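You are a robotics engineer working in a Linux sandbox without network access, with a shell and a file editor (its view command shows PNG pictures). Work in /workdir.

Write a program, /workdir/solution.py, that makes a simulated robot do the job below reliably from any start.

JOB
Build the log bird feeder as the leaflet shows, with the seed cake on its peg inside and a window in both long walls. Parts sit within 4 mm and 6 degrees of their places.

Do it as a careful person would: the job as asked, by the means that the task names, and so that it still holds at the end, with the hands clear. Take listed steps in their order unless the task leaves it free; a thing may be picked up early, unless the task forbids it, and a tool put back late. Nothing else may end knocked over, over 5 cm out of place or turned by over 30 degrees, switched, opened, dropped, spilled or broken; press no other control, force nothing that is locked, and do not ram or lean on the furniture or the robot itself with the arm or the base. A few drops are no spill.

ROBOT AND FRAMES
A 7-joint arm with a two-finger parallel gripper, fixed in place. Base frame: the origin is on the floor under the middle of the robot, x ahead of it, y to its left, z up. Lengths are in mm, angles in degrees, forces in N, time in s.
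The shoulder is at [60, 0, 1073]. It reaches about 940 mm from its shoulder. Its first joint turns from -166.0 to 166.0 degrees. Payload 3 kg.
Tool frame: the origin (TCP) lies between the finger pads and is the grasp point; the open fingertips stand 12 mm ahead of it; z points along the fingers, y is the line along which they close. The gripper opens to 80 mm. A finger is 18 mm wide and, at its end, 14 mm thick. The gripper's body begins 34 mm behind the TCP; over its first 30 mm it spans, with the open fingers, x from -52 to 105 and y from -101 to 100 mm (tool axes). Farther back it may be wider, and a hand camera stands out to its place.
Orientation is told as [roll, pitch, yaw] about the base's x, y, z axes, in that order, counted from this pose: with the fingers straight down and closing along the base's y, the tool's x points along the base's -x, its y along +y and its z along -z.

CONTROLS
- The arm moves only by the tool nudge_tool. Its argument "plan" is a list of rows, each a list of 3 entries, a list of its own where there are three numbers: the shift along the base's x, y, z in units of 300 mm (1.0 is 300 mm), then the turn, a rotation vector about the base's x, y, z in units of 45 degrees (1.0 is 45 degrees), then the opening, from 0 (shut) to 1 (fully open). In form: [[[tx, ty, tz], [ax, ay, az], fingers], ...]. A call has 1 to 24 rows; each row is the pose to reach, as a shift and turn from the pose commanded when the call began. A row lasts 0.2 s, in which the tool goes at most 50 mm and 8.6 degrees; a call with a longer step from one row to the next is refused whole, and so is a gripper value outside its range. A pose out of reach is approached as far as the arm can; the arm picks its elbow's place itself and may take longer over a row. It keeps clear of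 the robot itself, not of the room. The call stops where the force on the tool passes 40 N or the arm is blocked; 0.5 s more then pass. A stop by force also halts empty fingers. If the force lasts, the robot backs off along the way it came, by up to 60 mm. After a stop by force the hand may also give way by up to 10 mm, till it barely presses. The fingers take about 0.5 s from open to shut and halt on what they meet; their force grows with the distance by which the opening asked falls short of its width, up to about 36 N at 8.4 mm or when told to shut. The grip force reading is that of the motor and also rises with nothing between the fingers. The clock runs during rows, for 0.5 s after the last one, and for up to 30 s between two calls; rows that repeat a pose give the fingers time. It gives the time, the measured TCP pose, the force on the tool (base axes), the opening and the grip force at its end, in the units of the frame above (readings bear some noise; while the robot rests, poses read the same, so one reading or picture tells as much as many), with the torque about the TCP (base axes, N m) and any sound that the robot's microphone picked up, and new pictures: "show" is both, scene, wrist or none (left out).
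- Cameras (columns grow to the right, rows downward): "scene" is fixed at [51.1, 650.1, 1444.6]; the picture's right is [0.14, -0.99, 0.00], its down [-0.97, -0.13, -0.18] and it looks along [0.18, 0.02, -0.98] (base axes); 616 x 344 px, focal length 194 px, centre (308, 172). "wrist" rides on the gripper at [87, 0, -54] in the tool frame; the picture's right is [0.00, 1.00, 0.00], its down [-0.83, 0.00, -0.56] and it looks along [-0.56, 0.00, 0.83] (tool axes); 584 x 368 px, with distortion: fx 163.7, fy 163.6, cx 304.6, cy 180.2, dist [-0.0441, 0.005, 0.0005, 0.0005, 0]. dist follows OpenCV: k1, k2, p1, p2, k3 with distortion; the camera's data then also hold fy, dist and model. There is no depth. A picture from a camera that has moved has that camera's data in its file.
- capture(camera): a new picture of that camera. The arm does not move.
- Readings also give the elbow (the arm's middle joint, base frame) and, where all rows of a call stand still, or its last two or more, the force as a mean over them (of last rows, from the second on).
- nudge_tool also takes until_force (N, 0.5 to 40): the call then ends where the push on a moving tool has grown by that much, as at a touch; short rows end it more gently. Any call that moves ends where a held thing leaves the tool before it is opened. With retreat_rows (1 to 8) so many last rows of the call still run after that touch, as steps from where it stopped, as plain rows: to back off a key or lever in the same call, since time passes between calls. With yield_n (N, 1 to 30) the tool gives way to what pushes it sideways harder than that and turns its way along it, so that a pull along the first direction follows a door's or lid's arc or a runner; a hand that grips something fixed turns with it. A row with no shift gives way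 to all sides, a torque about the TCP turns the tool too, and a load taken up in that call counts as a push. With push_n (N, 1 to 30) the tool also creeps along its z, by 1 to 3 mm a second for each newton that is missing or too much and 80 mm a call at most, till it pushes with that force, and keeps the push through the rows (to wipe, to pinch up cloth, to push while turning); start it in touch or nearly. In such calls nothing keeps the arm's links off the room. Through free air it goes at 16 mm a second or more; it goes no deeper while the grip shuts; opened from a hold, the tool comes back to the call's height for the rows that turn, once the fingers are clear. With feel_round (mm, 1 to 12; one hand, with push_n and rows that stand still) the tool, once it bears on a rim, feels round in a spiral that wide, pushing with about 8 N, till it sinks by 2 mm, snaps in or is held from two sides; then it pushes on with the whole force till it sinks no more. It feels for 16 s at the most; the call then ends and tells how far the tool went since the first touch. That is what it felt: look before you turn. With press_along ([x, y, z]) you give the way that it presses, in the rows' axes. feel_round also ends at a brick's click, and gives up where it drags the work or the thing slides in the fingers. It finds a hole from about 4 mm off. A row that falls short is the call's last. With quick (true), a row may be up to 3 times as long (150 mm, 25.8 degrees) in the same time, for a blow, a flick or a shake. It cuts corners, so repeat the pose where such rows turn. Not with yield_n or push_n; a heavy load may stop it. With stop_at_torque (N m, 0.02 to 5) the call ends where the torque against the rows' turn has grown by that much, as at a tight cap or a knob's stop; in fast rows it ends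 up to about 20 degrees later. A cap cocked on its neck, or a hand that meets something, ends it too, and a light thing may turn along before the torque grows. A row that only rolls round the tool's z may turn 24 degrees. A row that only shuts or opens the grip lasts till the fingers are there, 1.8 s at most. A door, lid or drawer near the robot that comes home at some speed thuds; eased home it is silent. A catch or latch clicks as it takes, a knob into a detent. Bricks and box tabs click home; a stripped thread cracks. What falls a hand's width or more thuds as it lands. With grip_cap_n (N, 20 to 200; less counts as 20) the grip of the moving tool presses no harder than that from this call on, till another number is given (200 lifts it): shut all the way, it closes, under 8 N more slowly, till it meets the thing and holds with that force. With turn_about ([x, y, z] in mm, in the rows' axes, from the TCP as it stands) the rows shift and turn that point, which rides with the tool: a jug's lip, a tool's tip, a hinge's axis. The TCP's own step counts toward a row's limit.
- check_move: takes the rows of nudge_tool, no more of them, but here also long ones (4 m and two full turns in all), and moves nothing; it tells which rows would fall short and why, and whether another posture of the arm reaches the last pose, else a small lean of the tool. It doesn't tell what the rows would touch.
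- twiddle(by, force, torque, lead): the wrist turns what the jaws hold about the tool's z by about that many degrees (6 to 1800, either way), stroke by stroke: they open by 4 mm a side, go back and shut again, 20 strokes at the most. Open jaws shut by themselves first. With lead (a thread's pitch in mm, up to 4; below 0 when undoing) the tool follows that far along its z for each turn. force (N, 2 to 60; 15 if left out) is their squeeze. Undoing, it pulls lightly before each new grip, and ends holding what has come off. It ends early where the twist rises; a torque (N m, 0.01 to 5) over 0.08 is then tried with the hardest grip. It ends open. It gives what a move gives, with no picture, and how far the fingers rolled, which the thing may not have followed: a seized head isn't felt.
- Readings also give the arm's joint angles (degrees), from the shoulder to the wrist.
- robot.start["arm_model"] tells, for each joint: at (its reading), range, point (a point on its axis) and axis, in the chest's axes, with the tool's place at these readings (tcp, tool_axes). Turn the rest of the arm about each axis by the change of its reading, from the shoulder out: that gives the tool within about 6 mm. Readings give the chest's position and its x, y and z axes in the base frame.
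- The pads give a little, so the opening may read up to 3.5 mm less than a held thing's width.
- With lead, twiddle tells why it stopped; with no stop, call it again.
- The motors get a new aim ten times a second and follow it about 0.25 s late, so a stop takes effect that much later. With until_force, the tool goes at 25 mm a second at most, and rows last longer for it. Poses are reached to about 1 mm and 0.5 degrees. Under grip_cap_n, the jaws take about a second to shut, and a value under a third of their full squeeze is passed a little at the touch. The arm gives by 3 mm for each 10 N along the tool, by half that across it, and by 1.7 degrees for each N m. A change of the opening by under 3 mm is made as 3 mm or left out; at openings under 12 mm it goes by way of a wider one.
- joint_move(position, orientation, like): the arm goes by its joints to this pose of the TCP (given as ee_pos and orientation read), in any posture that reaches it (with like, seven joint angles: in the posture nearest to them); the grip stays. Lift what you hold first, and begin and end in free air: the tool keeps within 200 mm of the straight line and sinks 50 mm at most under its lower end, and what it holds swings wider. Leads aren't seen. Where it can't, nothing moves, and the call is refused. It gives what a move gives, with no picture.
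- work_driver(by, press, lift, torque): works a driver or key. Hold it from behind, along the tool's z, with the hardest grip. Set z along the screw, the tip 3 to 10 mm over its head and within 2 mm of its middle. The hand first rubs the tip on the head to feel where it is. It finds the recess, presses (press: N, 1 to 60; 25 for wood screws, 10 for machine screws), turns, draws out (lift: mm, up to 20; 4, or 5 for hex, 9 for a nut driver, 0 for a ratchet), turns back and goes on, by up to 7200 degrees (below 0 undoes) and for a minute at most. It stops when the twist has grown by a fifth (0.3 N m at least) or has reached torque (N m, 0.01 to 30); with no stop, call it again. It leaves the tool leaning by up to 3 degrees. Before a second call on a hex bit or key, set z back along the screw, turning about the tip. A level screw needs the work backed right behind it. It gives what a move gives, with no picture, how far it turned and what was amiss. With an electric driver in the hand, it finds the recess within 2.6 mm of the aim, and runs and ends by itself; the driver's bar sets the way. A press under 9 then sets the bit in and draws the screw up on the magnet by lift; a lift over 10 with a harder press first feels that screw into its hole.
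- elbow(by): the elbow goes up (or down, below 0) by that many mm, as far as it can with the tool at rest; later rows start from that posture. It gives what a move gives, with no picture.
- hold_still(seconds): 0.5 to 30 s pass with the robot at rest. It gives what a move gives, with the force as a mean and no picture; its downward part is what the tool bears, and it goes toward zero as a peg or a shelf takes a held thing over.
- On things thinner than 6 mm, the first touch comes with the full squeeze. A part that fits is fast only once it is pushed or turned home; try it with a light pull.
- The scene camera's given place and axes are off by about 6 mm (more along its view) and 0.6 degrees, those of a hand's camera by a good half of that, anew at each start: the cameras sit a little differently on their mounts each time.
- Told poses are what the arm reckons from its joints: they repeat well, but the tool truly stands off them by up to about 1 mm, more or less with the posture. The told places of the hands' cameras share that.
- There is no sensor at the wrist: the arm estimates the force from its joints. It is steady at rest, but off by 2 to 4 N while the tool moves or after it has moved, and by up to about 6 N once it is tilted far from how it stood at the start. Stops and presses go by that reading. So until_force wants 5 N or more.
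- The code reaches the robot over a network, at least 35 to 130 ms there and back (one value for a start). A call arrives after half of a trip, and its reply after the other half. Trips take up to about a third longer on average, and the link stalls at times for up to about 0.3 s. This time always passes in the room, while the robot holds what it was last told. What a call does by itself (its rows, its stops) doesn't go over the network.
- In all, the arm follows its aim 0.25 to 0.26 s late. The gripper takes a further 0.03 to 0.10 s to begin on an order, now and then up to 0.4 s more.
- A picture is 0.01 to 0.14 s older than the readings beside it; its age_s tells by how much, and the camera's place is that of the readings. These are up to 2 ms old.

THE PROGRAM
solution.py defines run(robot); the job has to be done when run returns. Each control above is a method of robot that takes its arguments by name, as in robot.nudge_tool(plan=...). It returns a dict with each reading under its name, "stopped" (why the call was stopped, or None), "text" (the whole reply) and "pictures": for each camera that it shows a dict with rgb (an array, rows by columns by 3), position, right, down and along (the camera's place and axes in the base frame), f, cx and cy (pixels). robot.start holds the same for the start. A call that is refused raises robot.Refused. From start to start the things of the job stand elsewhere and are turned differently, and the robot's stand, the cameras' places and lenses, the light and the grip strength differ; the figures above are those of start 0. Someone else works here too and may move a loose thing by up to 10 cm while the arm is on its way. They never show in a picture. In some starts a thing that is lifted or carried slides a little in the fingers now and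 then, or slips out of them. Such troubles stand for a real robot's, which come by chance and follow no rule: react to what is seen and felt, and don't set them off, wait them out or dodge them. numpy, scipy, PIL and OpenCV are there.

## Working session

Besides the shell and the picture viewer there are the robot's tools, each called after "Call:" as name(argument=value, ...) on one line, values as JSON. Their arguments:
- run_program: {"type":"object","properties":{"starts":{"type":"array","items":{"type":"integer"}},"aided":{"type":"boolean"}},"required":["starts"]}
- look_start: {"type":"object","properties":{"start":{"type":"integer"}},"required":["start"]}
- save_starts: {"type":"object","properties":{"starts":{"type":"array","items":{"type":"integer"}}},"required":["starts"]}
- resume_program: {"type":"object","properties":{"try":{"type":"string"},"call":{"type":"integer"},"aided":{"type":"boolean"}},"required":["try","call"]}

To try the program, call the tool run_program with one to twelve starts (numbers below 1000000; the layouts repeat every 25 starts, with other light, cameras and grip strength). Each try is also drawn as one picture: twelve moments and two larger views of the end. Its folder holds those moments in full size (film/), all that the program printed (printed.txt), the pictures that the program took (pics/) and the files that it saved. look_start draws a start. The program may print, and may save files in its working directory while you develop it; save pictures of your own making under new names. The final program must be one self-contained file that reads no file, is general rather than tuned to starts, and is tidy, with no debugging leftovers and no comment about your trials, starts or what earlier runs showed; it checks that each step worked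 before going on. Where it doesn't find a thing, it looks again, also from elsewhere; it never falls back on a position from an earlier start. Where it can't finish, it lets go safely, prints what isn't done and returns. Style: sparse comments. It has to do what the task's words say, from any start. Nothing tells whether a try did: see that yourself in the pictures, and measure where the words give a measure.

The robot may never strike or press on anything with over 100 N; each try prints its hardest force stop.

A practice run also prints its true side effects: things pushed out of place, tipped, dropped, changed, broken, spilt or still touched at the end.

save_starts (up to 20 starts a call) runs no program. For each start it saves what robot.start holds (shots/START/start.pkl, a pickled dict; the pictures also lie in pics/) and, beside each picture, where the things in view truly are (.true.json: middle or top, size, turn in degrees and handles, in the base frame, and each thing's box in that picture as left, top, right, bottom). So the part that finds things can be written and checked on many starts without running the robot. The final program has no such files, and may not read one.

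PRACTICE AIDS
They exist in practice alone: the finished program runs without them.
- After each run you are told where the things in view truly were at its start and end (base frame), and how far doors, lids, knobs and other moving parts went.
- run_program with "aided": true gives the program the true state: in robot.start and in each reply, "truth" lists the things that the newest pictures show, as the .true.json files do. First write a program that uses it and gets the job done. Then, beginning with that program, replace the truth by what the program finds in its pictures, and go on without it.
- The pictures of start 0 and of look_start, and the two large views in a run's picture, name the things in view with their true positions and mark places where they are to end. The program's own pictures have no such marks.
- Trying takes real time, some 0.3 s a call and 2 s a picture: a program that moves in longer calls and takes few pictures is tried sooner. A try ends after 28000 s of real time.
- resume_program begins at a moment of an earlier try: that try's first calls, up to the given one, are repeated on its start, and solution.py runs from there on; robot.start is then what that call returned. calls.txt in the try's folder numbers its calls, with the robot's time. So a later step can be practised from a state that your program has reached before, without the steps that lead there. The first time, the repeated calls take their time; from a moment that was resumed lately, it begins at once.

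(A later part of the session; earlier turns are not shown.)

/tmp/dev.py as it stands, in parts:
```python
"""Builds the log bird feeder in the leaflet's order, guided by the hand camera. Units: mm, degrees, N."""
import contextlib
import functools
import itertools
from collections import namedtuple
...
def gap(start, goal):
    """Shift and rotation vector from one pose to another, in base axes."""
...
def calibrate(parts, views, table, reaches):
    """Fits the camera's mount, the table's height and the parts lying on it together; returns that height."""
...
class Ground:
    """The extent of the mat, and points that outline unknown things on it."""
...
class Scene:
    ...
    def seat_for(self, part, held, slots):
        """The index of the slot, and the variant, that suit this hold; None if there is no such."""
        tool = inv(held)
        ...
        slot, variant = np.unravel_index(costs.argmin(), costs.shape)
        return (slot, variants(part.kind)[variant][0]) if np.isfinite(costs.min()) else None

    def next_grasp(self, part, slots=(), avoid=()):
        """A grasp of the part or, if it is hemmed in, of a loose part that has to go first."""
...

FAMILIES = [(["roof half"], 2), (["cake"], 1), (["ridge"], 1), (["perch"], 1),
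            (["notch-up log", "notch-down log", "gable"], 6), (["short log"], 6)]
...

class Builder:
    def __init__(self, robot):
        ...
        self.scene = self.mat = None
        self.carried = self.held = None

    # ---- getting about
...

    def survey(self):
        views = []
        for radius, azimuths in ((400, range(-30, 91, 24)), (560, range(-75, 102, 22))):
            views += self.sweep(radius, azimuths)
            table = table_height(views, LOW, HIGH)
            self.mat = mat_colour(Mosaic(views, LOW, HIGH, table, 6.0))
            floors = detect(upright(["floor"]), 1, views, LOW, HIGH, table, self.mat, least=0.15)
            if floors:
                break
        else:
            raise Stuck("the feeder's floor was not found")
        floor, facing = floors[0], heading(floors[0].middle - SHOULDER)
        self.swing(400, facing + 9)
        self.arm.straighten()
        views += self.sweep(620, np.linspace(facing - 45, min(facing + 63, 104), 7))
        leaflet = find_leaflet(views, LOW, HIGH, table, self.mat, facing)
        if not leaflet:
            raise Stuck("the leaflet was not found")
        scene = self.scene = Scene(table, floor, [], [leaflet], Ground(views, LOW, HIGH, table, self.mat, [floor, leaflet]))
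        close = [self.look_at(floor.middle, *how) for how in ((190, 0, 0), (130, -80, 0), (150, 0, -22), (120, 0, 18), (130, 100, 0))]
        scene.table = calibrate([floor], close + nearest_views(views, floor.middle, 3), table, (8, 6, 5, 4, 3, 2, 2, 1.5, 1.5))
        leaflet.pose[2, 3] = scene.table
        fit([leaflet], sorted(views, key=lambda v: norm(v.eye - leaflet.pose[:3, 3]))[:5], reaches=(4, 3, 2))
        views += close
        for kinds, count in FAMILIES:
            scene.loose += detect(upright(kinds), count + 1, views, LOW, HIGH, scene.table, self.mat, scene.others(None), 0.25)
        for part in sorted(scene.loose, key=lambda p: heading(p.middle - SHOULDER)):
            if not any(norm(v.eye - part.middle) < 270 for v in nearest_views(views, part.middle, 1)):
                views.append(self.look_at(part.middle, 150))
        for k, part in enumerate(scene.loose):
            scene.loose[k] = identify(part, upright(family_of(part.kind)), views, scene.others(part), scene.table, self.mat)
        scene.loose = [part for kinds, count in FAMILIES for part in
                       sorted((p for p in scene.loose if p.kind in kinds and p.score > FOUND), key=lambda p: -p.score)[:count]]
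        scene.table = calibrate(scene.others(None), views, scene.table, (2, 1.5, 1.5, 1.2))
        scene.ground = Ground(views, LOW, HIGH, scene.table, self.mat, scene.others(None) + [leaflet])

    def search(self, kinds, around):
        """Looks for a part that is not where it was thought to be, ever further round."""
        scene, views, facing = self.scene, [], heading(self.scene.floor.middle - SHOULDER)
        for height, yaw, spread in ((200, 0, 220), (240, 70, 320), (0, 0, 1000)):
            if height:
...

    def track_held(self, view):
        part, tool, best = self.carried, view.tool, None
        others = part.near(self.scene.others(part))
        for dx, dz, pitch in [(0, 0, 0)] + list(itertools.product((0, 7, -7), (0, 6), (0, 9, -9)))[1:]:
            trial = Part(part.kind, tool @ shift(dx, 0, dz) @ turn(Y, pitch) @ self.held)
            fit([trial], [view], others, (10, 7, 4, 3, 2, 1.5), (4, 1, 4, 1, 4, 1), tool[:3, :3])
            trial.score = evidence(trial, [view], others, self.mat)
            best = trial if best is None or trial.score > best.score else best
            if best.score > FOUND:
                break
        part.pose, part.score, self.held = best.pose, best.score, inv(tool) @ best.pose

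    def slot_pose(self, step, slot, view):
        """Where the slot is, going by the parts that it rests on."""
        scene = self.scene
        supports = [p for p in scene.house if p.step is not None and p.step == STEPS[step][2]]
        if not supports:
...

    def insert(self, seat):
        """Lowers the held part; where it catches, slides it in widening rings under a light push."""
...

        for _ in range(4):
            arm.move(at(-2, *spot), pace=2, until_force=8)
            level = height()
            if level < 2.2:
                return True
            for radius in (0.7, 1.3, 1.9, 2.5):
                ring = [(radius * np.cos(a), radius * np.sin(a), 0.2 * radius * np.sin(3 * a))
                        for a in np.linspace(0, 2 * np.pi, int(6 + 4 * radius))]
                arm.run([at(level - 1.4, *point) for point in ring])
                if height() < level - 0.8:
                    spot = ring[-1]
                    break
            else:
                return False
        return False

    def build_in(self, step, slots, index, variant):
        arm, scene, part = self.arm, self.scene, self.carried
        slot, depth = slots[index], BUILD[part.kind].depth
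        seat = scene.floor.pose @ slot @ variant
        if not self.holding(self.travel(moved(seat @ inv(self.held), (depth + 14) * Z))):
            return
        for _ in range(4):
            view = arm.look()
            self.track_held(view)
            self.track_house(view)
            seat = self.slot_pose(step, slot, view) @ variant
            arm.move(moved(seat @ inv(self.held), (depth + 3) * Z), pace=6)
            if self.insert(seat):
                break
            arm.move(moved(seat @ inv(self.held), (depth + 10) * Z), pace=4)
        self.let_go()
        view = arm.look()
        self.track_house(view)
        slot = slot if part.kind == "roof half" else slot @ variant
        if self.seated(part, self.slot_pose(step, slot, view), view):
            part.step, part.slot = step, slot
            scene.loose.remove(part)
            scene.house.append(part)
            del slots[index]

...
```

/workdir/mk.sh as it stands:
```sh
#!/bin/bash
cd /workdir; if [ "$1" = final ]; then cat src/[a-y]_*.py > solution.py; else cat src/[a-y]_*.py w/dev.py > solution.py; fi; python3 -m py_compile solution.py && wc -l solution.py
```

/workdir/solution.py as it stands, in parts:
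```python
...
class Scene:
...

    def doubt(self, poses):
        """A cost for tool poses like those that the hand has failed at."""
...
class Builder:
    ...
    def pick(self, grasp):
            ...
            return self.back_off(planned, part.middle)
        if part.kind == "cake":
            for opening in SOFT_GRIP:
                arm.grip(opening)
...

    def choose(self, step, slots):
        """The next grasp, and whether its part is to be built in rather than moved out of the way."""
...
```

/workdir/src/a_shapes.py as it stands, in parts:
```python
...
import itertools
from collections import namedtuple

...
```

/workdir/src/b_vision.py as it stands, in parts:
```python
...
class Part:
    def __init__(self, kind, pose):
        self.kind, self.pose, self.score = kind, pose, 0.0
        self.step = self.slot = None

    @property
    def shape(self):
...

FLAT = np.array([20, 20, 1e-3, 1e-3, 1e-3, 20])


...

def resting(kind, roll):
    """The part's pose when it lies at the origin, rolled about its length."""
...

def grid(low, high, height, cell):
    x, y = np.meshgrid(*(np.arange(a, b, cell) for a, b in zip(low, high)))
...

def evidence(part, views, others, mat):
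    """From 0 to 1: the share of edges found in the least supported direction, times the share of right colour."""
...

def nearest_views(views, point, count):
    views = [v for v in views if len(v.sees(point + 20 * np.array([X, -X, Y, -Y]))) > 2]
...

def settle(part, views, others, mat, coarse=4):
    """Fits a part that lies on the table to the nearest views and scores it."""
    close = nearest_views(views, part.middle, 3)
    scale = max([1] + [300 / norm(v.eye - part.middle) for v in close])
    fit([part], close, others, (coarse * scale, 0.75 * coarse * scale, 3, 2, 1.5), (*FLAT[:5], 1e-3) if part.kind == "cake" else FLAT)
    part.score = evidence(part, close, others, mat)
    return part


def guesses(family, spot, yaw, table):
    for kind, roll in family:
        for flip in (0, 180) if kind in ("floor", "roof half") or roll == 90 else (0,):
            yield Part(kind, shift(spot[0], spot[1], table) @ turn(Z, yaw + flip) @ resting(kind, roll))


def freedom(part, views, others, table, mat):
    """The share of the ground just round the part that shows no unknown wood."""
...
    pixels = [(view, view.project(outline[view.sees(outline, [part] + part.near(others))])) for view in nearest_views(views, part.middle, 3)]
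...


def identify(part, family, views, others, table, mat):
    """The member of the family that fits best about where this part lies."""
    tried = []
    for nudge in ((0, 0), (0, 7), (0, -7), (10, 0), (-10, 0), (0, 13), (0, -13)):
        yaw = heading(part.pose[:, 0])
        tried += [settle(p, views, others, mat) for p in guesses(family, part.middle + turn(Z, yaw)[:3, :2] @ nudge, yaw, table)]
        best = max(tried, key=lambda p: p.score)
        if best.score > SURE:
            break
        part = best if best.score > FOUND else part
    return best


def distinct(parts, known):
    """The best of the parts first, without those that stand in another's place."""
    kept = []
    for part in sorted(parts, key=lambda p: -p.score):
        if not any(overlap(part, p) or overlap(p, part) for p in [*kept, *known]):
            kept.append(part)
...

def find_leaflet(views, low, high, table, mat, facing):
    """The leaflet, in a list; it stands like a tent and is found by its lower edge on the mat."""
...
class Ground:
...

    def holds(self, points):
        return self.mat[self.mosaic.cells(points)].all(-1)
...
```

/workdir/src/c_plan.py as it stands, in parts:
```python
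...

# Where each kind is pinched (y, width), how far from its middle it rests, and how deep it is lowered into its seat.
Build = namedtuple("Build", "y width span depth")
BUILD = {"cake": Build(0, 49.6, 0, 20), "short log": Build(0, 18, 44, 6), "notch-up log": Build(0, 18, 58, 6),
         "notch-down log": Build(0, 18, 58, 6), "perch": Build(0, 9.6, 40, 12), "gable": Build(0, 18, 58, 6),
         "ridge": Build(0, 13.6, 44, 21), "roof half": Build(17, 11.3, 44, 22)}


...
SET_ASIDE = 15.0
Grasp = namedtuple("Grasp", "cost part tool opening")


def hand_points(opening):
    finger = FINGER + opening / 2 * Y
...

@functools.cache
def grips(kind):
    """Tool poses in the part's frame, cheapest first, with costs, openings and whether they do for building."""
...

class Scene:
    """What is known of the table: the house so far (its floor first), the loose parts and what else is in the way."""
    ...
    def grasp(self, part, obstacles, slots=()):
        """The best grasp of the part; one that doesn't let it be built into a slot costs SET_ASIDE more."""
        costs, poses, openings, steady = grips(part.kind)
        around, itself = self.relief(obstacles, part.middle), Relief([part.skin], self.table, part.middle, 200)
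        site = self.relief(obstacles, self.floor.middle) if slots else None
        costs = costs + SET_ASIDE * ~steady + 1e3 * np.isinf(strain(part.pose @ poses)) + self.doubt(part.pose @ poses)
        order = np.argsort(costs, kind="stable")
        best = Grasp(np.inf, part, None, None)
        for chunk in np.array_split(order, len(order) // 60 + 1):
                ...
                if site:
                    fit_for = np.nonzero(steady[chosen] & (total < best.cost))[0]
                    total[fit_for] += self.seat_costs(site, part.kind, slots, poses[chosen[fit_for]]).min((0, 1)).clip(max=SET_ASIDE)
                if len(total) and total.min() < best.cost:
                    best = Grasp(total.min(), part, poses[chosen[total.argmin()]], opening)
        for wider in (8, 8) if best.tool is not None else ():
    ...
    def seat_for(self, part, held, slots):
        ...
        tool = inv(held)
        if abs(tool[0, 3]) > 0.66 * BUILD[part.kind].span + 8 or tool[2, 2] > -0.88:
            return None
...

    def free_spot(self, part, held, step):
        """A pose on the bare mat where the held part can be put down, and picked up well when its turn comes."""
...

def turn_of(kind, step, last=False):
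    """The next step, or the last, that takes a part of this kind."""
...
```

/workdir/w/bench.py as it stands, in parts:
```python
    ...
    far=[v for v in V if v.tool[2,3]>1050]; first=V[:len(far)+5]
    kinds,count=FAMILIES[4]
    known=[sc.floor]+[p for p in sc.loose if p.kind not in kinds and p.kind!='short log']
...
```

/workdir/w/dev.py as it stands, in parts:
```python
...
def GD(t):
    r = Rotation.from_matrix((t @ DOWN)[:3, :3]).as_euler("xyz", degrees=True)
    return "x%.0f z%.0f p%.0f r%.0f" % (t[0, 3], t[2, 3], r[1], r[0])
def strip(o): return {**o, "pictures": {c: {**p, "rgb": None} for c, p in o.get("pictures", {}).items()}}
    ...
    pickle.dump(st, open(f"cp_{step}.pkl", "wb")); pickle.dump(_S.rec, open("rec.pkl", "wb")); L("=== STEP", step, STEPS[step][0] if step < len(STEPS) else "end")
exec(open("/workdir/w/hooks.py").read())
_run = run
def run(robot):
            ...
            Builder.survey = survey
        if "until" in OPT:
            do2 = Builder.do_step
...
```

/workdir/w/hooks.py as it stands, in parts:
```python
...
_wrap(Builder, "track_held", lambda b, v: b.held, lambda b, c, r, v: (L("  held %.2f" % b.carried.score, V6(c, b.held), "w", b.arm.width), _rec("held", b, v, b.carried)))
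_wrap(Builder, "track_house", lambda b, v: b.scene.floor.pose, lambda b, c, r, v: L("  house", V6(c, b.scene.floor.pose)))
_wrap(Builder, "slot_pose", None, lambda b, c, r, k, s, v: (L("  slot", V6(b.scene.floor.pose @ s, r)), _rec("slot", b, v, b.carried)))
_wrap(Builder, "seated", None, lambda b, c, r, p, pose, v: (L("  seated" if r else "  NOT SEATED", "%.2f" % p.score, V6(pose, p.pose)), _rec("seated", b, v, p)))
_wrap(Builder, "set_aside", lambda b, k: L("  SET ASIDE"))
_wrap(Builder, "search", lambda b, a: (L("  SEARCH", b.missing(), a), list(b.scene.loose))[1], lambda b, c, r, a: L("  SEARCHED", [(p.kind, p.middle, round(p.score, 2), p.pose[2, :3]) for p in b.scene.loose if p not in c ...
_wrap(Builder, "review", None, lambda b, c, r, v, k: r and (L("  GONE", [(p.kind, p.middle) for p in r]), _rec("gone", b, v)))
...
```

```bash
cd /workdir/w; export OMP_NUM_THREADS=1; python3 - <<'E'
from ed import *
# ---- vision
sub('b','''        self.step = self.slot = None
''','''        self.step = self.slot = None
        self.propped = False
''')
sub('b','''FLAT = np.array([20, 20, 1e-3, 1e-3, 1e-3, 20])
''','''FLAT, PROPPED = np.array([20, 20, 1e-3, 1e-3, 1e-3, 20]), np.array([20, 20, 4, 4, 4, 20])
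''')
between('b','def resting(','def grid(','''def resting(kind, roll=0, pitch=0):
    """The part's pose when it lies at the origin, rolled about its length or stood on end."""
    pose = turn(Y, pitch) @ turn(X, roll)
    corners = apply(pose, SHAPES[kind].corners)
    middle = apply(pose, SHAPES[kind].middle)
    return shift(-middle[0], -middle[1], -corners[:, 2].min()) @ pose


''')
between('b','def evidence(','def nearest_views(','''def edge_share(part, views, others):
    """The share of the part's edges that the pictures show, with most weight on the least supported direction."""
    found, expected = np.zeros((3, 3)), np.eye(3) * 1e-3
    for view in views:
        chosen = visible_edges(part, view, others)
        if len(chosen) >= 10:
            points, pixels, normals, rates = edge_geometry(part, view, chosen)
            error, strength = view.find_edges(pixels, normals, 2)
            jacobian = twist_rates(points, rates, part.middle)[:, [0, 1, 5 if part.kind != "cake" else 2]] / np.median(norm(rates))
            expected += jacobian.T @ jacobian
            found += jacobian.T @ (jacobian * (np.clip(strength / 4 - 0.5, 0, 1) * np.exp(-(error / 0.9) ** 2))[:, None])
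    shares = np.linalg.eigvals(np.linalg.solve(expected, found)).real
    return float(shares.min() + shares.mean()) / 2


def colour_share(part, views, others, mat):
    """The share of the part's faces that show its colours."""
    spots, normals, matches = apply(part.pose, part.shape.spots), part.shape.normals @ part.pose[:3, :3].T, [[0]]
    for view in views:
        facing = np.nonzero((normals * (view.eye - spots)).sum(1) > 0.4 * norm(view.eye - spots))[0]
        facing = facing[view.sees(spots[facing], [part] + part.near(others))]
        if len(facing):
            tints, hues = tint(view.colours(view.project(spots[facing])[None])[0], mat), part.shape.hues[facing]
            matches += [likeness(tints, hue, SHADE)[hues == hue] for hue in set(hues)]
    return float(np.concatenate(matches).mean())


def evidence(part, views, others, mat):
    return edge_share(part, views, others) * colour_share(part, views, others, mat)


''')
between('b','def settle(','def find_leaflet(','''def settle(part, views, others, mat, coarse=4):
    """Fits a loose part to the nearest views and scores it."""
    close = nearest_views(views, part.middle, 3)
    scale = max([1] + [300 / norm(v.eye - part.middle) for v in close])
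    slack = (PROPPED if part.propped else FLAT) * (1, 1, 1, 1, 1, 1e-4 if part.kind == "cake" else 1)
    fit([part], close, others, (coarse * scale, 0.75 * coarse * scale, 3, 2, 1.5), slack)
    part.score = evidence(part, close, others, mat)
    return part


def prop(part, others, table):
    """Lifts a part that lies on the table onto the others in its way, to the line that bears its middle highest."""
    xs = np.linspace(-1, 1, 20) * part.shape.high[0]
    points = (np.vstack([p.skin for p in others]) - (*part.middle[:2], table)) @ turn(Z, heading(part.pose[:, 0]))[:3, :3]
    points = points[abs(points[:, 1]) < 7]
    tops = np.array([points[abs(points[:, 0] - x) < 4.5, 2].max(initial=0) for x in xs])
    slopes = (tops[10:] - tops[:10, None]) / (xs[10:] - xs[:10, None])
    heights = tops[10:] - slopes * xs[10:]
    tilt = np.degrees(np.arctan(slopes.flat[heights.argmax()]))
    part.pose, part.propped = moved(part.pose, heights.max() * Z, tilt * np.cross(part.pose[:3, 0], Z)), True
    return part


def guesses(family, spot, yaw, table):
    for kind, roll in family:
        for flip in (0, 180) if kind in ("floor", "roof half") or roll % 180 else (0,):
            yield Part(kind, shift(spot[0], spot[1], table) @ turn(Z, yaw + flip) @ resting(kind, roll))


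def freedom(part, views, others, table, mat):
    """The share of the ground just round the part that shows no unknown wood."""
    outline = np.vstack([part.skin[::25] * (1, 1, 0) + (dx, dy, table) for dx in (-10, 10) for dy in (-10, 10)])
    pixels = [(view, view.project(outline[view.sees(outline, [part] + part.near(others))])) for view in nearest_views(views, part.middle, 3)]
    return np.concatenate([[1]] + [warmth(view.colours(seen[None])[0], mat) < 0.42 for view, seen in pixels if len(seen)]).mean()


def identify(part, family, views, others, table, mat):
    """The member of the family that fits best about where this part lies."""
    tried = []
    for nudge in ((0, 0), (0, 7), (0, -7), (10, 0), (-10, 0), (0, 13), (0, -13)):
        yaw = heading(part.pose[:, 0])
        for guess in guesses(family, part.middle + turn(Z, yaw)[:3, :2] @ nudge, yaw, table):
            tried.append(settle(prop(guess, others, table) if part.propped else guess, views, others, mat))
        best = max(tried, key=lambda p: p.score)
        if best.score > SURE:
            break
        part = best if best.score > FOUND else part
    best.score *= min(freedom(best, views, others, table, mat) / 0.9, 1) ** 4
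    return best


def distinct(parts, known):
    """The best of the parts first, without those that stand in another's place."""
    kept = []
    for part in sorted(parts, key=lambda p: -p.score):
        if not any(overlap(part, p) or overlap(p, part) for p in [*kept, *known]):
            kept.append(part)
    return kept


def candidates(kind, roll, count, views, low, high, table, mat, known, lift=0):
    """Spots and headings where the colours of a part show, if it lies this high over the table."""
    shape, rest = SHAPES[kind], resting(kind, roll)
    extent = np.ptp(apply(rest, shape.corners), axis=0)
    mosaic = Mosaic(views, low, high, table + lift + (10 if kind == "roof half" else min(0.7 * extent[2], 24)))
    kernels, tints, unclaimed = footprint_kernels(shape, rest), tint(mosaic.rgb, mat), ~mosaic.covered(known, 3)
    maps = {hue: likeness(tints, hue) * np.maximum(unclaimed, 0.5 * (lift > 0)) for hue in kernels}
    yaws = [0] if kind == "cake" else np.arange(0, 360 if kind in ("floor", "roof half") or roll % 180 else 180, 4)
    return best_matches(mosaic, maps, kernels, yaws, count, extent * (0.5, 0.8, 0))


def detect(family, count, views, low, high, table, mat, known=(), least=0.2, lifts=(0,)):
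    """Finds up to `count` parts on the table or, with lifts, on the known ones; a family lists look-alikes as (kind, roll)."""
    found = []
    for (kind, roll), lift in itertools.product(family, lifts):
        for spot, yaw in candidates(kind, roll, 2 * count + 2, views, low, high, table, mat, known, lift) if roll % 90 == 0 else ():
            found += [settle(prop(p, known, table) if lift else p, views, known, mat) for p in guesses([(kind, roll)], spot, yaw, table)]
    chosen = distinct([p for p in found if p.score > least / 5], known)[:count + 4]
    for k, part in enumerate(chosen):
        others = [p for p in chosen if p is not part and p.score > FOUND + 0.1] + list(known)
        chosen[k] = identify(part, family, views, others, table, mat)
    return distinct([p for p in chosen if p.score > least], known)[:count]


''')
sub('b','''    def holds(self, points):''','''    def explain(self, part):
        """Forgets the unknown things that were this part."""
        points = apply(inv(part.pose), self.clutter * (1, 1, 0) + part.middle * Z)
        self.clutter = self.clutter[part.shape.distance(points) > 24]

    def holds(self, points):''')

# ---- planning
sub('c','''# Where each kind is pinched (y, width), how far from its middle it rests, and how deep it is lowered into its seat.
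Build = namedtuple("Build", "y width span depth")
BUILD = {"cake": Build(0, 49.6, 0, 20), "short log": Build(0, 18, 44, 6), "notch-up log": Build(0, 18, 58, 6),
         "notch-down log": Build(0, 18, 58, 6), "perch": Build(0, 9.6, 40, 12), "gable": Build(0, 18, 58, 6),
         "ridge": Build(0, 13.6, 44, 21), "roof half": Build(17, 11.3, 44, 22)}
''','''# How wide each kind is in the fingers, how far from its middle it rests, and how deep it is lowered into its seat.
Build = namedtuple("Build", "width span depth")
BUILD = {"cake": Build(49.6, 0, 20), "short log": Build(18, 44, 6), "notch-up log": Build(18, 58, 6), "notch-down log": Build(18, 58, 6),
         "perch": Build(9.6, 40, 12), "gable": Build(18, 58, 6), "ridge": Build(13.6, 44, 21), "roof half": Build(11.3, 44, 22)}


def piece(kind):
    """The two kinds of window log are one piece, either way up."""
    return "window log" if kind.startswith("notch") else kind


STOCK = Counter(piece(kind) for kind, slots, _ in STEPS for _ in slots)


@functools.cache
def rests(kind):
    """The ways that a part can lie, with the regrasps that it takes to get it upright; long ones are stood on end for that."""
    ways = [(0, 0, 0)]
    if piece(kind) in ("short log", "window log", "ridge"):
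        ways += [(1, 0, 90), (1, 0, -90), (2, 90, 0), (2, -90, 0), (2, 180, 0)]
    elif kind in ("gable", "perch"):
        ways += [(1, 90, 0), (1, -90, 0)]
    return [(regrasps, resting(kind, roll, pitch)) for regrasps, roll, pitch in ways]


def best_rest(kind, tool, opening):
    """The way nearest to upright in which the part can be put down from this hold, with its regrasps."""
    for regrasps, rest in rests(kind):
        if (rest @ tool)[2, 2] < -0.64 and apply(rest @ tool, hand_points(opening)[::3])[:, 2].min() > 0.5:
            return regrasps, rest
    return 3, None
''')
sub('a','from collections import namedtuple','from collections import Counter, namedtuple')
sub('c','''Grasp = namedtuple("Grasp", "cost part tool opening")

''','''Grasp = namedtuple("Grasp", "cost part tool width opening")

''')
sub('c','''def hand_points(opening):''','''@functools.lru_cache(64)
def hand_points(opening):''')
between('c','''@functools.cache
def grips(kind):''','class Scene:','''def pinches(kind, rest):
    """Tool poses from above, across the part as it lies, with their costs and the part's width there."""
    shape, pad = SHAPES[kind], np.array(list(itertools.product(np.linspace(-7.5, 7.5, 6), [0], np.linspace(-4.5, 10.5, 6))))
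    top, steps = apply(rest, shape.corners)[:, 2].max(), (shape.high[0] - 5) // 9
    places = [(0, 17)] if kind == "cake" else itertools.product(np.arange(-steps, steps + 1) * 9, np.arange(14, top + 9, 3))
    for (x, z), pitch in itertools.product(places, (0, 10, -10, 20, -20, 30, -30, 45, -45)):
        pose = inv(rest) @ shift(x, 0, z) @ turn(Y, pitch) @ DOWN
        skin = apply(inv(pose), shape.skin)
        between = skin[(abs(skin[:, 0]) < 9) & (abs(skin[:, 2] - 3) < 9), 1]
        if len(between) and np.ptp(between) < 60:
            pose, width = pose @ shift(y=(between.min() + between.max()) / 2), round(np.ptp(between), 1)
            touching = (shape.distance(apply(pose, [pad + side * (width / 2 - 1) * Y for side in (1, -1)])) < 0).mean()
            if touching > 0.24:
                yield 4 * (1 - touching) + 25 * max(0.38 - touching, 0) + (x / 35) ** 2 + (pitch / 14) ** 2, pose, width


@functools.cache
def grips(kind):
    """Costs, tool poses in the part's frame, widths, openings, and how often the part has to be put down before it can be built in."""
    options = []
    for _, rest in [way for way in rests(kind) if way[1][2, 0] ** 2 < 0.5]:
        for (cost, pose, width), roll in itertools.product(pinches(kind, rest), (0, 8, -8, 15, -15, 22, -22) if rest[2, 2] > 0.5 else [0]):
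            steady = roll == 0 and pose[2, 2] < -0.93 and abs(pose[0, 3]) <= 0.66 * BUILD[kind].span + 0.1 and abs(width - BUILD[kind].width) < 1
            tilted, opening = pose @ turn(X, roll), round(width + 6 + 0.6 * abs(roll))
            for tool in [spin @ tilted for spin, _ in variants(kind)] if kind == "cake" else [tilted, tilted @ turn(Z, 180)]:
                options.append((cost + abs(roll) / 2, tool, width, opening, 0 if steady else 1 + best_rest(kind, tool, opening)[0]))
    return [np.array(column) for column in zip(*sorted((o for o in options if o[4] < 4), key=lambda o: o[0] + SET_ASIDE * o[4]))]


''')
sub('c','''        """The best grasp of the part; one that doesn't let it be built into a slot costs SET_ASIDE more."""
        costs, poses, openings, steady = grips(part.kind)
''','''        """The best grasp of the part; each time that it has to be put down on its way into a slot costs SET_ASIDE."""
        costs, poses, widths, openings, detours = grips(part.kind)
''')
sub('c','''costs = costs + SET_ASIDE * ~steady + 1e3''','''costs = costs + SET_ASIDE * detours + 1e3''')
sub('c','''best = Grasp(np.inf, part, None, None)''','''best = Grasp(np.inf, part, None, None, None)''')
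sub('c','''np.nonzero(steady[chosen] & (total''','''np.nonzero((detours[chosen] == 0) & (total''')
sub('c','''best = Grasp(total.min(), part, poses[chosen[total.argmin()]], opening)''','''best = Grasp(total.min(), part, poses[chosen[total.argmin()]], widths[chosen[total.argmin()]], opening)''')
sub('c','''or tool[2, 2] > -0.88:''','''or tool[2, 2] > -0.88 or abs(tool[2, 1]) > 0.1:''')
between('c','''    def free_spot(''','def turn_of(','''    def free_spot(self, part, held, opening, step):
        """A pose on the bare mat, as upright as the hold allows, where the part can be picked up well when its turn comes."""
        centre, (regrasps, rest) = self.floor.middle, best_rest(part.kind, inv(held), opening)
        if rest is None:
            return None
        now = self.relief(self.others(part), centre, extent=800, cell=4.0)
        later = self.relief(self.others(part) + self.planned(step, turn_of(part.kind, step, last=True) + 1), centre, extent=800, cell=4.0)
        places = self.ground.mosaic.points[::2, ::2][self.ground.mat[::2, ::2]]
        places = places[abs(norm(places[:, :2] - SHOULDER[:2]) - 560) < 200]
        poses = np.tile([turn(Z, yaw) @ rest for yaw in range(0, 360, 15)], (len(places), 1, 1))
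        poses[:, :3, 3] += np.repeat(places, 24, axis=0)
        hands, hand = poses @ inv(held), part.pose @ inv(held)
        costs = norm(poses[:, :2, 3] - part.pose[:2, 3]) / 60 + abs(twist(hands) - twist(hand)) / 90 + strain(hands) + self.doubt(hands)
        outline = apply(inv(rest), apply(rest, part.shape.skin[::len(part.shape.skin) // 60]) * (1, 1, 0) + Z)
        _, tools, _, openings, detours = grips(part.kind)
        usual = np.nonzero((detours <= regrasps) & ((rest @ tools)[:, 2, 2] < -0.64))[0][:4]
        for margin in (32, 24, 12):
            for chunk in np.array_split(poses[np.argsort(costs)[:np.isfinite(costs).sum()]], 200):
                chunk = chunk[self.ground.holds(outline @ chunk[:, :3, :3].transpose(0, 2, 1) + chunk[:, None, :3, 3])]
                chunk = chunk[later.room(chunk, outline, margin) > 0]
                chunk = chunk[now.room(chunk @ inv(held), hand_points(opening + 4), 8) > 0]
                easy = [(strain(chunk @ tools[k]) < 2) & (later.room(chunk @ tools[k], hand_points(openings[k] + 4), 12) > 1) for k in usual]
                for pose in chunk[np.any(easy, axis=0)]:
                    return pose
        return None


''')
E
cat > t6.py <<'E'
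from base import *
for k in BUILD:
    t0=time.time(); c,p,w,o,d=grips(k); print(k,len(c),np.bincount(d),np.unique(w),'%.1fs'%(time.time()-t0))
    for dd in np.unique(d):
        i=np.nonzero(d==dd)[0][0]; print('   ',dd,'%.1f'%c[i],p[i][:3,3],p[i][:3,2],p[i][:3,1],w[i],o[i])
E
python3 t6.py
```

```text
cake 168 [120  48] [49.9] 0.0s
    0 1.3 [ 0.  0. 17.] [ 0.  0. -1.] [0. 1. 0.] 49.9 56
    1 5.7 [ 0.  0. 17.] [-0.5   0.   -0.87] [0. 1. 0.] 49.9 56
short log 6544 [ 350 3116 1542 1536] [18. 24.] 0.8s
    0 0.6 [ 0.  0. 14.] [ 0.  0. -1.] [0. 1. 0.] 18.0 24
    1 2.1 [-36.   0.  14.] [ 0.  0. -1.] [0. 1. 0.] 18.0 24
    2 10.8 [ 0.  0. 14.] [-0.71  0.   -0.71] [0. 1. 0.] 18.0 24
    3 0.3 [ 0. -0. 10.] [ 0. -0.  1.] [ 0. -1. -0.] 18.0 24
notch-up log 5738 [ 264 2258 1416 1800] [10.6 11.8 12.4 16.1 18.  24. ] 0.9s
    0 1.8 [-36.   0.  14.] [ 0.  0. -1.] [0. 1. 0.] 18.0 24
    1 2.4 [-45.   0.  14.] [ 0.  0. -1.] [0. 1. 0.] 18.0 24
    2 11.4 [0.  5.  5.3] [-0.71 -0.71 -0.  ] [ 0.  0. -1.] 10.6 17
    3 1.0 [0.  5.  5.3] [ 0. -1. -0.] [ 0.  0. -1.] 10.6 17
notch-down log 7332 [ 450 3566 1768 1548] [10.6 11.8 12.4 16.2 18.  24. ] 1.0s
    0 1.8 [36.  0. 14.] [ 0.  0. -1.] [0. 1. 0.] 18.0 24
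    1 2.4 [-45.   0.  14.] [ 0.  0. -1.] [0. 1. 0.] 18.0 24
    2 11.4 [ 0.   5.  18.7] [-0.71 -0.71 -0.  ] [ 0.  0. -1.] 10.6 17
    3 1.0 [ 0.   5.  18.7] [ 0. -1. -0.] [ 0.  0. -1.] 10.6 17
perch 4238 [ 340 3522  376] [ 9.6 10.  16.  34.9] 0.3s
    0 2.0 [ 0.  0. 23.] [ 0.  0. -1.] [0. 1. 0.] 9.6 16
    1 3.1 [-36.   0.  14.] [ 0.  0. -1.] [0. 1. 0.] 16.0 22
    2 1.3 [ 0.    5.98 23.6 ] [ 0. -1. -0.] [ 0.  0. -1.] 10.0 16
gable 13852 [ 1072 11988   792] [ 6.1 18.  23.7 24.1 25.  41.1 42.3 43.6 44.  44.8 46.  47.2 47.4 47.6 48.5 49.1] 1.2s
    0 0.0 [ 0.  0. 14.] [ 0.  0. -1.] [0. 1. 0.] 18.0 24
    1 1.7 [-45.   0.  17.] [ 0.  0. -1.] [0. 1. 0.] 18.0 24
    2 2.0 [-18.    5.   23.7] [ 0. -1. -0.] [ 0.  0. -1.] 47.4 53
ridge 23562 [  812 15774  3624  3352] [13.6 32.  39.6] 1.4s
    0 0.0 [ 0.  0. 14.] [ 0.  0. -1.] [0. 1. 0.] 13.6 20
    1 1.1 [-36.   0.  20.] [ 0.  0. -1.] [0. 1. 0.] 13.6 20
    2 10.3 [ 0.  0. 14.] [-0.71  0.   -0.71] [0. 1. 0.] 13.6 20
    3 0.0 [ 0.   0.  25.6] [ 0. -0.  1.] [ 0. -1. -0.] 13.6 20
roof half 3468 [ 182 3286] [11.3] 0.2s
    0 1.3 [ 0.   16.95 20.  ] [ 0.  0. -1.] [0. 1. 0.] 11.3 17
    1 2.4 [-36.    16.95  20.  ] [ 0.  0. -1.] [0. 1. 0.] 11.3 17
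```

```bash
cd /workdir/w; export OMP_NUM_THREADS=1; python3 - <<'E'
from ed import *
between('e','FAMILIES = ','class Builder','''FAMILIES = [["roof half"], ["cake"], ["ridge"], ["perch"], ["notch-up log", "notch-down log", "gable"], ["short log"]]
LOW, HIGH = np.array([-500, -700]), np.array([1100, 1100])
SOFT_GRIP = (56, 50.7, 47.5)  # openings that ease the fingers onto the cake, to about 2 N


class Stuck(Exception):
    pass


def upright(kinds):
    return [(kind, 0) for kind in kinds]


def any_way(kinds):
    """The kinds with the rolls that look different."""
    rolls = {"short log": (0, 45, 90), "notch-up log": (0, 45, 90), "notch-down log": (0, 45), "gable": (0, 60, 90),
             "ridge": (0, 60, 90, 180), "perch": (0, 60, 90)}
    return [(kind, roll) for kind in kinds for roll in rolls.get(kind, [0])]


''')
sub('e','''        self.carried = self.held = None
''','''        self.carried = self.held = self.hold = None
''')
between('e','    def survey(self):','    def track_held(','''    def survey(self):
        views = self.find_floor()
        scene, close = self.scene, self.measure_floor(views)
        scene.fixtures = find_leaflet(views, LOW, HIGH, scene.table, self.mat, heading(scene.floor.middle - SHOULDER))
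        views += close
        for kinds in FAMILIES:
            scene.loose += detect(upright(kinds), self.lacking(kinds) + 1, views, LOW, HIGH, scene.table, self.mat, scene.others(None), 0.2)
        for part in sorted(scene.loose, key=lambda p: heading(p.middle - SHOULDER)):
            if not any(norm(v.eye - part.middle) < 270 for v in nearest_views(views, part.middle, 1)):
                views.append(self.look_at(part.middle, 150))
        found = [identify(part, upright(kinds), views, scene.others(part), scene.table, self.mat)
                 for kinds in FAMILIES for part in scene.loose if part.kind in kinds]
        scene.loose = []
        self.adopt([part for part in found if part.score > FOUND])
        scene.table = calibrate(scene.others(None), views, scene.table, (2, 1.5, 1.5, 1.2))
        scene.ground = Ground(views, LOW, HIGH, scene.table, self.mat, scene.others(None) + scene.fixtures)
        if any(map(self.lacking, FAMILIES)):
            self.search(scene.floor.middle)

    def lacking(self, kinds):
        """How many parts of these kinds are not accounted for."""
        pieces = set(map(piece, kinds))
        return sum(STOCK[name] for name in pieces) - sum(piece(p.kind) in pieces for p in self.scene.others(None))

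    def adopt(self, parts):
        for part in distinct(parts, self.scene.others(None)):
            if self.lacking([part.kind]):
                self.scene.loose.append(part)
                self.scene.ground.explain(part)

    def spot_missing(self, views, around, spread, least, lifts=(0,)):
        scene = self.scene
        low, high = np.maximum(around[:2] - spread, LOW), np.minimum(around[:2] + spread, HIGH)
        return [part for kinds in FAMILIES if self.lacking(kinds) for part in
                detect(any_way(kinds), self.lacking(kinds), views, low, high, scene.table, self.mat, scene.others(None), least, lifts)]

    def examine(self, around, heights, lifts=(0,)):
        """Looks at a place from several sides, till what is missing has been found there."""
        views = []
        for height, (yaw, pitch) in zip(heights, ((0, 0), (80, 0), (0, -22), (-60, 12))):
            views.append(self.look_at(around, height, yaw, pitch))
            if self.scene.floor in self.review(views[-1], 280):
                self.find_house()
            if len(views) in (1, len(heights)):
                more = len(views) > 1
                self.adopt(self.spot_missing(views, around, 260, FOUND + 0.1 if more else SURE, lifts if more else (0,)))
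            if not any(map(self.lacking, FAMILIES)):
                return True
        return False

    def search(self, around):
        """Looks for the parts that are not where they were thought to be: near a place first, then all over the table."""
        around, lifts = np.append(around[:2], self.scene.table), (0, 25, 60, 95)
        if self.examine(around, (210, 200, 190, 220), lifts):
            return
        facing = heading(self.scene.floor.middle - SHOULDER)
        views = self.sweep(560, np.linspace(facing - 50, min(facing + 70, 100), 7))
        for part in self.spot_missing(views, around, 2000, 0.15, lifts[:2]):
            if self.lacking([part.kind]) and self.examine(part.middle, (150, 150, 170), lifts):
                return

    def still_there(self, part, view):
        """Refits a loose part to the picture; False if it isn't there."""
        trial = settle(copy.copy(part), [view], self.scene.others(part), self.mat)
        if trial.score > FOUND:
            part.pose, part.score = trial.pose, trial.score
        return trial.score > FOUND

    def review(self, view, radius):
        """Returns the things that should show well in this picture and don't; the loose ones among them are forgotten."""
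        scene, gone = self.scene, []

        def shows(part, others):
            spots, distance = part.skin[::40], norm(part.middle - view.eye)
            return distance < min(radius, 2 * (view.eye[2] - scene.table)) and len(view.sees(spots, part.near(others))) > 0.7 * len(spots)

        for part in scene.loose:
            if part is not self.carried and shows(part, scene.others(part)):
                if evidence(part, [view], scene.others(part), self.mat) < FOUND and not self.still_there(part, view):
                    gone.append(part)
        scene.loose = [p for p in scene.loose if p not in gone]
        if shows(scene.floor, scene.loose) and self.house_score(scene.house, [view]) < FOUND / 2 and not self.track_house(view):
            gone.append(scene.floor)
        return gone

    def house_score(self, house, views):
        return np.mean([evidence(part, views, [p for p in house + self.scene.loose if p is not part], self.mat) for part in house[-2:]])

    def refit_house(self, floor_pose, views, slack):
        """Fits the house to the pictures, starting with its floor in this pose; False if it isn't there."""
        scene = self.scene
        change = moved(floor_pose, (scene.table - floor_pose[2, 3]) * Z) @ inv(scene.floor.pose)
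        house = [Part(p.kind, change @ p.pose) for p in scene.house]
        fit(house, views, house[0].near(scene.loose), (6, 4, 2.5, 1.5), slack)
        if self.house_score(house, views) < FOUND / 2:
            return False
        for part, fitted in zip(scene.house, house):
            part.pose = fitted.pose
        return True

    def track_house(self, view):
        return self.refit_house(self.scene.floor.pose, [view], (3, 3, 0.3, 1e-3, 1e-3, 2))

    def find_house(self):
        scene, centre = self.scene, self.scene.floor.middle
        for height in (200, 260):
            views = [self.look_at(centre, height, yaw) for yaw in (0, 80)]
            for floor in detect(upright(["floor"]), 1, views, centre[:2] - 280, centre[:2] + 280, scene.table, self.mat, least=0.02):
                if self.refit_house(floor.pose, views, FLAT):
                    return scene.ground.explain(scene.floor)
        raise Stuck("the feeder is no longer where it stood, and was not found again")

''')
sub('a','import contextlib\n','import contextlib\nimport copy\n')
between('e','    def track_held(','    def slot_pose(','''    def track_held(self, view):
        """Refits the carried part, which may have slid or been pressed square in the fingers."""
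        part, tool, trials = self.carried, view.tool, []
        others, centre = part.near(self.scene.others(part)), apply(self.held, self.hold.tool[:3, 3])
        kind, slack = ("pinched cake", (0.3, 1, 1, 1, 1, 0.01)) if part.kind == "cake" else (part.kind, (4, 1, 4, 1, 4, 1))
        for dx, dz, pitch in itertools.product((0, 7, -7), (0, 6), (0, 9, -9)) if part.kind != "cake" else [(0, 0, 0)]:
            trial = Part(kind, tool @ shift(*centre + (dx, 0, dz)) @ turn(Y, pitch) @ shift(*-centre) @ self.held)
            fit([trial], [view], others, (10, 7, 4, 3, 2, 1.5), slack, tool[:3, :3])
            trial.score = evidence(trial, [view], others, self.mat)
            trials.append(trial)
            if trial.score > FOUND + 0.15:
                break
        best = max(trials, key=lambda p: p.score + 0.08 * (p is trials[0]))
        part.pose, part.score, self.held = best.pose, best.score, inv(tool) @ best.pose

''')
between('e','''        if part.kind == "cake":
            for opening in SOFT_GRIP''','    def insert(','''        for opening in SOFT_GRIP if part.kind == "cake" else [0]:
            arm.grip(opening)
        if not self.gripped(grasp, 0.3 * abs(polar(goal)[5]) + 3 * part.propped):
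            arm.grip(grasp.opening)
            return self.back_off(planned, part.middle)
        if part.kind == "cake":
            spin = turn(Z, heading(-grasp.tool[:, 0]))
            part.pose, grasp = part.pose @ spin, grasp._replace(tool=inv(spin) @ grasp.tool)
        self.carried, self.held, self.hold = part, inv(arm.pose) @ part.pose, grasp
        self.held[1, 3] -= apply(self.held, grasp.tool[:3, 3])[1]
        arm.rise(30, pace=12)
        return self.holding()

    def back_off(self, pose, around):
        """After a failed approach: notes the pose, gets clear and looks at what lies around."""
        self.scene.failed.append(pose)
        self.arm.rise(50)
        self.search(around)
        return False

    def gripped(self, grasp, slack):
        if grasp.part.kind == "cake":
            return self.arm.width > SOFT_GRIP[-1] - 3 and self.arm.squeeze < 6
        return abs(self.arm.width - grasp.width + 0.7) < 2.5 + slack and self.arm.width > 3

    def holding(self):
        """Whether the part is still in the fingers; if not, it is looked for."""
        arm, part = self.arm, self.carried
        part.pose = arm.pose @ self.held
        if part.kind == "cake":
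            if arm.squeeze > 0.8 or colour_share(part, [arm.look()], [], self.mat) > 0.35:
                return True
        elif self.gripped(self.hold, 6):
            return True
        self.carried = None
        self.scene.loose.remove(part)
        arm.rise(40)
        self.search(part.middle)
        return False

    def carry(self, pose, height):
        """Brings the held part to this height over a pose; False if it didn't get there."""
        arrived = self.travel(moved(pose @ inv(self.held), height * Z))
        if self.holding() and not arrived:
            self.scene.failed.append(pose @ inv(self.held))
            self.arm.rise(30)
        return arrived and self.carried is not None

    def let_go(self):
        arm, part = self.arm, self.carried
        part.pose, self.carried = arm.pose @ self.held, None
        arm.grip(self.hold.width + 4)
        arm.move(arm.aim @ shift(z=-18), moved(arm.aim @ shift(z=-18), 32 * Z), pace=12)

    def set_aside(self, step):
        arm, part = self.arm, self.carried
        self.track_held(arm.look())
        spot = self.scene.free_spot(part, self.held, round(self.hold.width + 4), step)
        if spot is None:
            raise Stuck(f"there is no room to put the {part.kind} down")
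        if not self.carry(spot, 20):
            return
        self.track_held(arm.look())
        arm.move(moved(spot @ inv(self.held), 8 * Z))
        arm.move(moved(spot @ inv(self.held), -4 * Z), pace=2, until_force=7)
        if self.holding():
            self.let_go()
            part.pose, part.propped = spot, False
            self.expect(part)

    def expect(self, part):
        """Makes sure that a part lies where it was left, or else finds it."""
        if not self.still_there(part, self.arm.look()):
            self.scene.loose.remove(part)
            self.search(part.middle)

''')
between('e','''        for _ in range(4):
            arm.move(at(-2''','    def choose(','''        for _ in range(4):
            arm.move(at(-2, *spot), pace=2, until_force=8)
            level = height()
            if level < 1.2:
                return True
            for radius in (0.7, 1.3, 1.9, 2.5)[:2 if level < 2.2 else 4]:
                ring = [(radius * np.cos(a), radius * np.sin(a), 0.2 * radius * np.sin(3 * a))
                        for a in np.linspace(0, 2 * np.pi, int(6 + 4 * radius))]
                arm.run([at(level - 1.4, *point) for point in ring])
                if height() < level - 0.8:
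                    spot = ring[-1]
                    break
            else:
                return level < 2.2
        return False

    def build_in(self, step, slot, variant):
        arm, scene, part, depth = self.arm, self.scene, self.carried, BUILD[self.carried.kind].depth
        seat = scene.floor.pose @ slot @ variant
        if not self.carry(seat, depth + 14):
            return
        for _ in range(3):
            view = arm.look()
            self.track_held(view)
            if not self.track_house(view):
                return self.find_house()
            seat = self.slot_pose(step, slot, view) @ variant
            arm.move(moved(seat @ inv(self.held), (depth + 3) * Z), pace=6)
            if self.insert(seat):
                break
            arm.move(moved(seat @ inv(self.held), (depth + 10) * Z), pace=4)
            if not self.holding():
                return
        else:
            return scene.failed.append(seat @ inv(self.held))
        square = scene.floor.pose @ slot @ variant @ inv(self.held)
        square[2, 3] = arm.pose[2, 3] + 0.3
        arm.move(square, pace=1.5)
        self.let_go()
        part.step, part.slot = step, slot if part.kind == "roof half" else slot @ variant
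        scene.loose.remove(part)
        view = arm.look()
        self.track_house(view)
        scene.house.append(part)
        self.check_seat(part, view)
        if arm.swivel > 25:
            arm.straighten()

    def check_seat(self, part, view):
        """Measures how a part of the house sits; if it is out of its place, it counts as loose again."""
        scene, pose, trials = self.scene, self.slot_pose(part.step, part.slot, view), []
        for height, pitch in ((0, 0), (6, 0), (3, 3), (3, -3)):
            trial = Part(part.kind, moved(pose, height * Z) @ turn(Y, pitch))
            fit([trial], [view], scene.others(part), (5, 3, 2, 1.5), (2, 2, 2, 1, 2, 1), pose[:3, :3])
            trial.score = evidence(trial, [view], scene.others(part), self.mat)
            trials.append(trial)
        best = max(trials, key=lambda p: p.score + 0.03 * (p is trials[0]))
        step, rotvec = gap(pose, best.pose)
        part.score = best.score
        if best.score > FOUND and norm(best.skin - apply(pose, part.shape.skin)).max() < 3.6:
            part.pose = moved(pose, step * (1, 1, 0), rotvec * Z)
            return
        scene.house.remove(part)
        part.pose, part.propped = best.pose, True
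        if best.score > FOUND + 0.1:
            scene.loose.append(part)
        else:
            self.search(part.middle)

''')
between('e','    def choose(',None,'''    def supply(self, kind):
        """The loose parts for a step; a window log that lies otherwise counts as one of this kind, turned over."""
        parts = [p for p in self.scene.loose if piece(p.kind) == piece(kind)]
        others = sum(p.kind != kind and p.pose[2, 2] > 0.7 for p in parts + self.scene.house if piece(p.kind) == piece(kind))
        for part in parts:
            if part.kind != kind and (part.pose[2, 2] <= 0.7 or others > 2 and not any(p.kind == kind for p in parts)):
                part.kind, part.pose = kind, part.pose @ shift(z=24) @ turn(X, 180)
        return [p for p in parts if p.kind == kind]

    def choose(self, step, slots):
        """The next grasp, and whether its part is to be built in rather than moved out of the way."""
        scene, kind = self.scene, STEPS[step][0]
        if not self.supply(kind):
            self.search(scene.floor.middle)
        parts = self.supply(kind)
        if not parts:
            raise Stuck(f"no {kind} was found")
        grasps = [scene.grasp(p, scene.others(p), slots) for p in parts]
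        if all(g.tool is None for g in grasps):
            grasps = [scene.next_grasp(p, slots) for p in parts]
        grasp = min(grasps, key=lambda g: g.cost + norm(g.part.middle - scene.floor.middle) / 80 - 100 * g.part.propped)
        if grasp.tool is None:
            raise Stuck(f"the hand can't get at a {kind}")
        urgent = scene.endangered(step, grasp.part)
        rescue = scene.next_grasp(urgent) if urgent else None
        return (rescue, False) if rescue and rescue.tool is not None else (grasp, grasp.part.kind == kind)

    def do_step(self, step):
        wanted = False
        for _ in range(24):
            slots = self.scene.open_slots(step)
            if not slots:
                return
            if not self.carried:
                grasp, wanted = self.choose(step, slots)
                if not self.pick(grasp):
                    continue
            seat = self.scene.seat_for(self.carried, self.held, slots) if wanted else None
            if seat:
                self.build_in(step, *seat)
            else:
                self.set_aside(step)
        raise Stuck(f"the {STEPS[step][0]} would not go in")

    def build(self):
        for step in range(len(STEPS)):
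            self.do_step(step)
        self.look_at(self.scene.floor.middle, 290)


def run(robot):
    builder = Builder(robot)
    try:
        builder.survey()
        builder.build()
    except Stuck as reason:
        print("Not finished:", reason)
''')
sub('c','''    def doubt(self, poses):''','''    def open_slots(self, step):
        return [slot for slot in STEPS[step][1] if not any(p.step == step and norm(p.slot[:3, 3] - slot[:3, 3]) < 1 for p in self.house)]

    def doubt(self, poses):''')
sub('c','''"""The index of the slot, and the variant, that suit this hold; None if there is no such."""''','''"""The slot and the variant that suit this hold; None if there is no such."""''')
sub('c','''return (slot, variants(part.kind)[variant][0]) if''','''return (slots[slot], variants(part.kind)[variant][0]) if''')
# hooks
s=open('hooks.py').read().split('\n'); out=[]
for l in s:
    if l.startswith('_wrap(Builder, "seated"'):
        l='''_wrap(Builder, "check_seat", lambda b, p, v: (_S.__dict__.update(sv=v), p.pose)[1], lambda b, c, r, p, v: (L("  seated" if p in b.scene.house else "  NOT SEATED", "%.2f" % p.score, V6(b.scene.floor.pose @ p.slot, p.pose)), _rec("seated", b, v, p)))'''
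    if l.startswith('_wrap(Builder, "search"'):
        l='''def _miss(b): return [(k[0], b.lacking(k)) for k in FAMILIES if b.lacking(k)]
_wrap(Builder, "search", lambda b, a: (L("  SEARCH", _miss(b), a), list(b.scene.loose))[1], lambda b, c, r, a: L("  SEARCHED", [(p.kind, p.middle.round(), round(p.score, 2), p.pose[2, :3], p.propped) for p in b.scene.loose if p not in c], "missing", _miss(b)))
def _spot(b, c, r, views, *a):
    L("   spotted", len(views), a[1:], [(p.kind, p.middle.round(), round(p.score, 2), p.pose[2, :3], p.propped) for p in r])
    b.scene.loose += r
    for v in views[:4]: _rec("spot", b, v, r[0] if r else None)
    b.scene.loose = [p for p in b.scene.loose if p not in r]
    _S.nspot = getattr(_S, "nspot", 0) + 1
    pickle.dump(dict(scene=b.scene, mat=b.mat, views=[(v.n, v.tool, v.w) for v in views], mount=b.arm.mount, args=a), open(f"spot_{_S.nspot}.pkl", "wb"))
_wrap(Builder, "spot_missing", None, _spot)
_wrap(Builder, "find_house", lambda b: b.scene.floor.pose, lambda b, c, r: L("  HOUSE MOVED", V6(c, b.scene.floor.pose)))'''
    out.append(l)
open('hooks.py','w').write('\n'.join(out))
sub('w/hooks.py','''L("  house", V6(c, b.scene.floor.pose))''','''L("  house", r, V6(c, b.scene.floor.pose))''')
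sub('w/dev.py','''"x%.0f z%.0f p%.0f r%.0f" % (t[0, 3], t[2, 3], r[1], r[0])''','''"at %s dir %s close %s" % (t[:3, 3].round(), t[:3, 2], t[:3, 1])''')
sub('w/dev.py','''        if "until" in OPT:''','''        Part.propped = False
        if "until" in OPT:''')
E
cd /workdir; echo "" > dev.txt; ./mk.sh; python3 -m pyflakes solution.py 2>/dev/null | head; cd w; sed -i 's/kinds,count=FAMILIES\[4\]/kinds,count=FAMILIES[4],6/' bench.py; python3 bench.py 026_start141 026_start146
```

```text
1707 solution.py
026_start141 25 OK  -d:64 le:61 -u:56 le:55 -u:55 -d:47 | -d:52 le:60 -u:62 le:53 -u:58 -d:57 11s
026_start146 25 BAD le:60 -u:57 le:42 -d:32 -u:25 | le:60 -u:71 le:69 -d:57 -d:11 12s
```

```bash
cd /workdir/w; export OMP_NUM_THREADS=1; python3 - <<'E'
from ed import *
sub('b','''    best.score *= min(freedom(best, views, others, table, mat) / 0.9, 1) ** 4
''','''    if best.score < SURE:
        best.score *= min(freedom(best, views, others, table, mat) / 0.9, 1) ** 4
''')
sub('b','''        others = [p for p in chosen if p is not part and p.score > FOUND + 0.1] + list(known)''','''        others = [p for p in chosen if p is not part and p.score > FOUND / 2] + list(known)''')
E
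cat > g4.py <<'E'
from bench import *
import base
st,V=survey_data('026_start146'); sc=st['scene']
far=[v for v in V if v.tool[2,3]>1050]; first=V[:len(far)+5]; kinds=FAMILIES[4]
known=[sc.floor]+[p for p in sc.loose if p.kind not in kinds and p.kind!='short log']
f0=base.freedom
def f(p,v,o,t,m): r=f0(p,v,o,t,m); print(p.kind,p.middle,'%.2f %.2f'%(p.score,r),[(q.kind[-8:],round(q.score,2)) for q in o if q not in known]); return r
base.freedom=f
D=detect(upright(kinds),7,first,LOW,HIGH,sc.table,st['mat'],known,0.2); print([(p.kind,p.score) for p in D])
E
python3 g4.py
```

```text
notch-down log [-64.61 780.28 751.16] 0.47 0.78 [('down log', 0.72), ('down log', 0.64), ('gable', 0.6), ('h-up log', 0.57), ('h-up log', 0.56), ('gable', 0.24), ('gable', 0.19)]
gable [432.28 636.88 763.7 ] 0.42 0.99 [('down log', 0.72), ('down log', 0.64), ('gable', 0.6), ('h-up log', 0.57), ('h-up log', 0.56), ('down log', np.float64(0.27)), ('gable', 0.19)]
gable [-102.93  846.54  763.7 ] 0.25 0.54 [('down log', 0.72), ('down log', 0.64), ('gable', 0.6), ('h-up log', 0.57), ('h-up log', 0.56), ('down log', np.float64(0.27)), ('gable', 0.42)]
notch-up log [1044.16 -210.49  751.16] 0.20 0.95 [('down log', 0.72), ('down log', 0.64), ('gable', 0.6), ('h-up log', 0.57), ('h-up log', 0.56), ('down log', np.float64(0.27)), ('gable', 0.42)]
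notch-up log [493.63 131.61 751.16] 0.10 0.88 [('down log', 0.72), ('down log', 0.64), ('gable', 0.6), ('h-up log', 0.57), ('h-up log', 0.56), ('down log', np.float64(0.27)), ('gable', 0.42), ('h-up log', 0.2)]
notch-up log [ 858.75 -514.7   751.16] 0.08 0.86 [('down log', 0.72), ('down log', 0.64), ('gable', 0.6), ('h-up log', 0.57), ('h-up log', 0.56), ('down log', np.float64(0.27)), ('gable', 0.42), ('h-up log', 0.2)]
[('notch-down log', 0.7218198677079406), ('notch-down log', 0.6425743537109209), ('gable', 0.6032812483140003), ('notch-up log', 0.5697716181409795), ('notch-up log', 0.560218360546755), ('gable', 0.422972087509661), ('notch-down log', np.float64(0.2706148412494912))]
```

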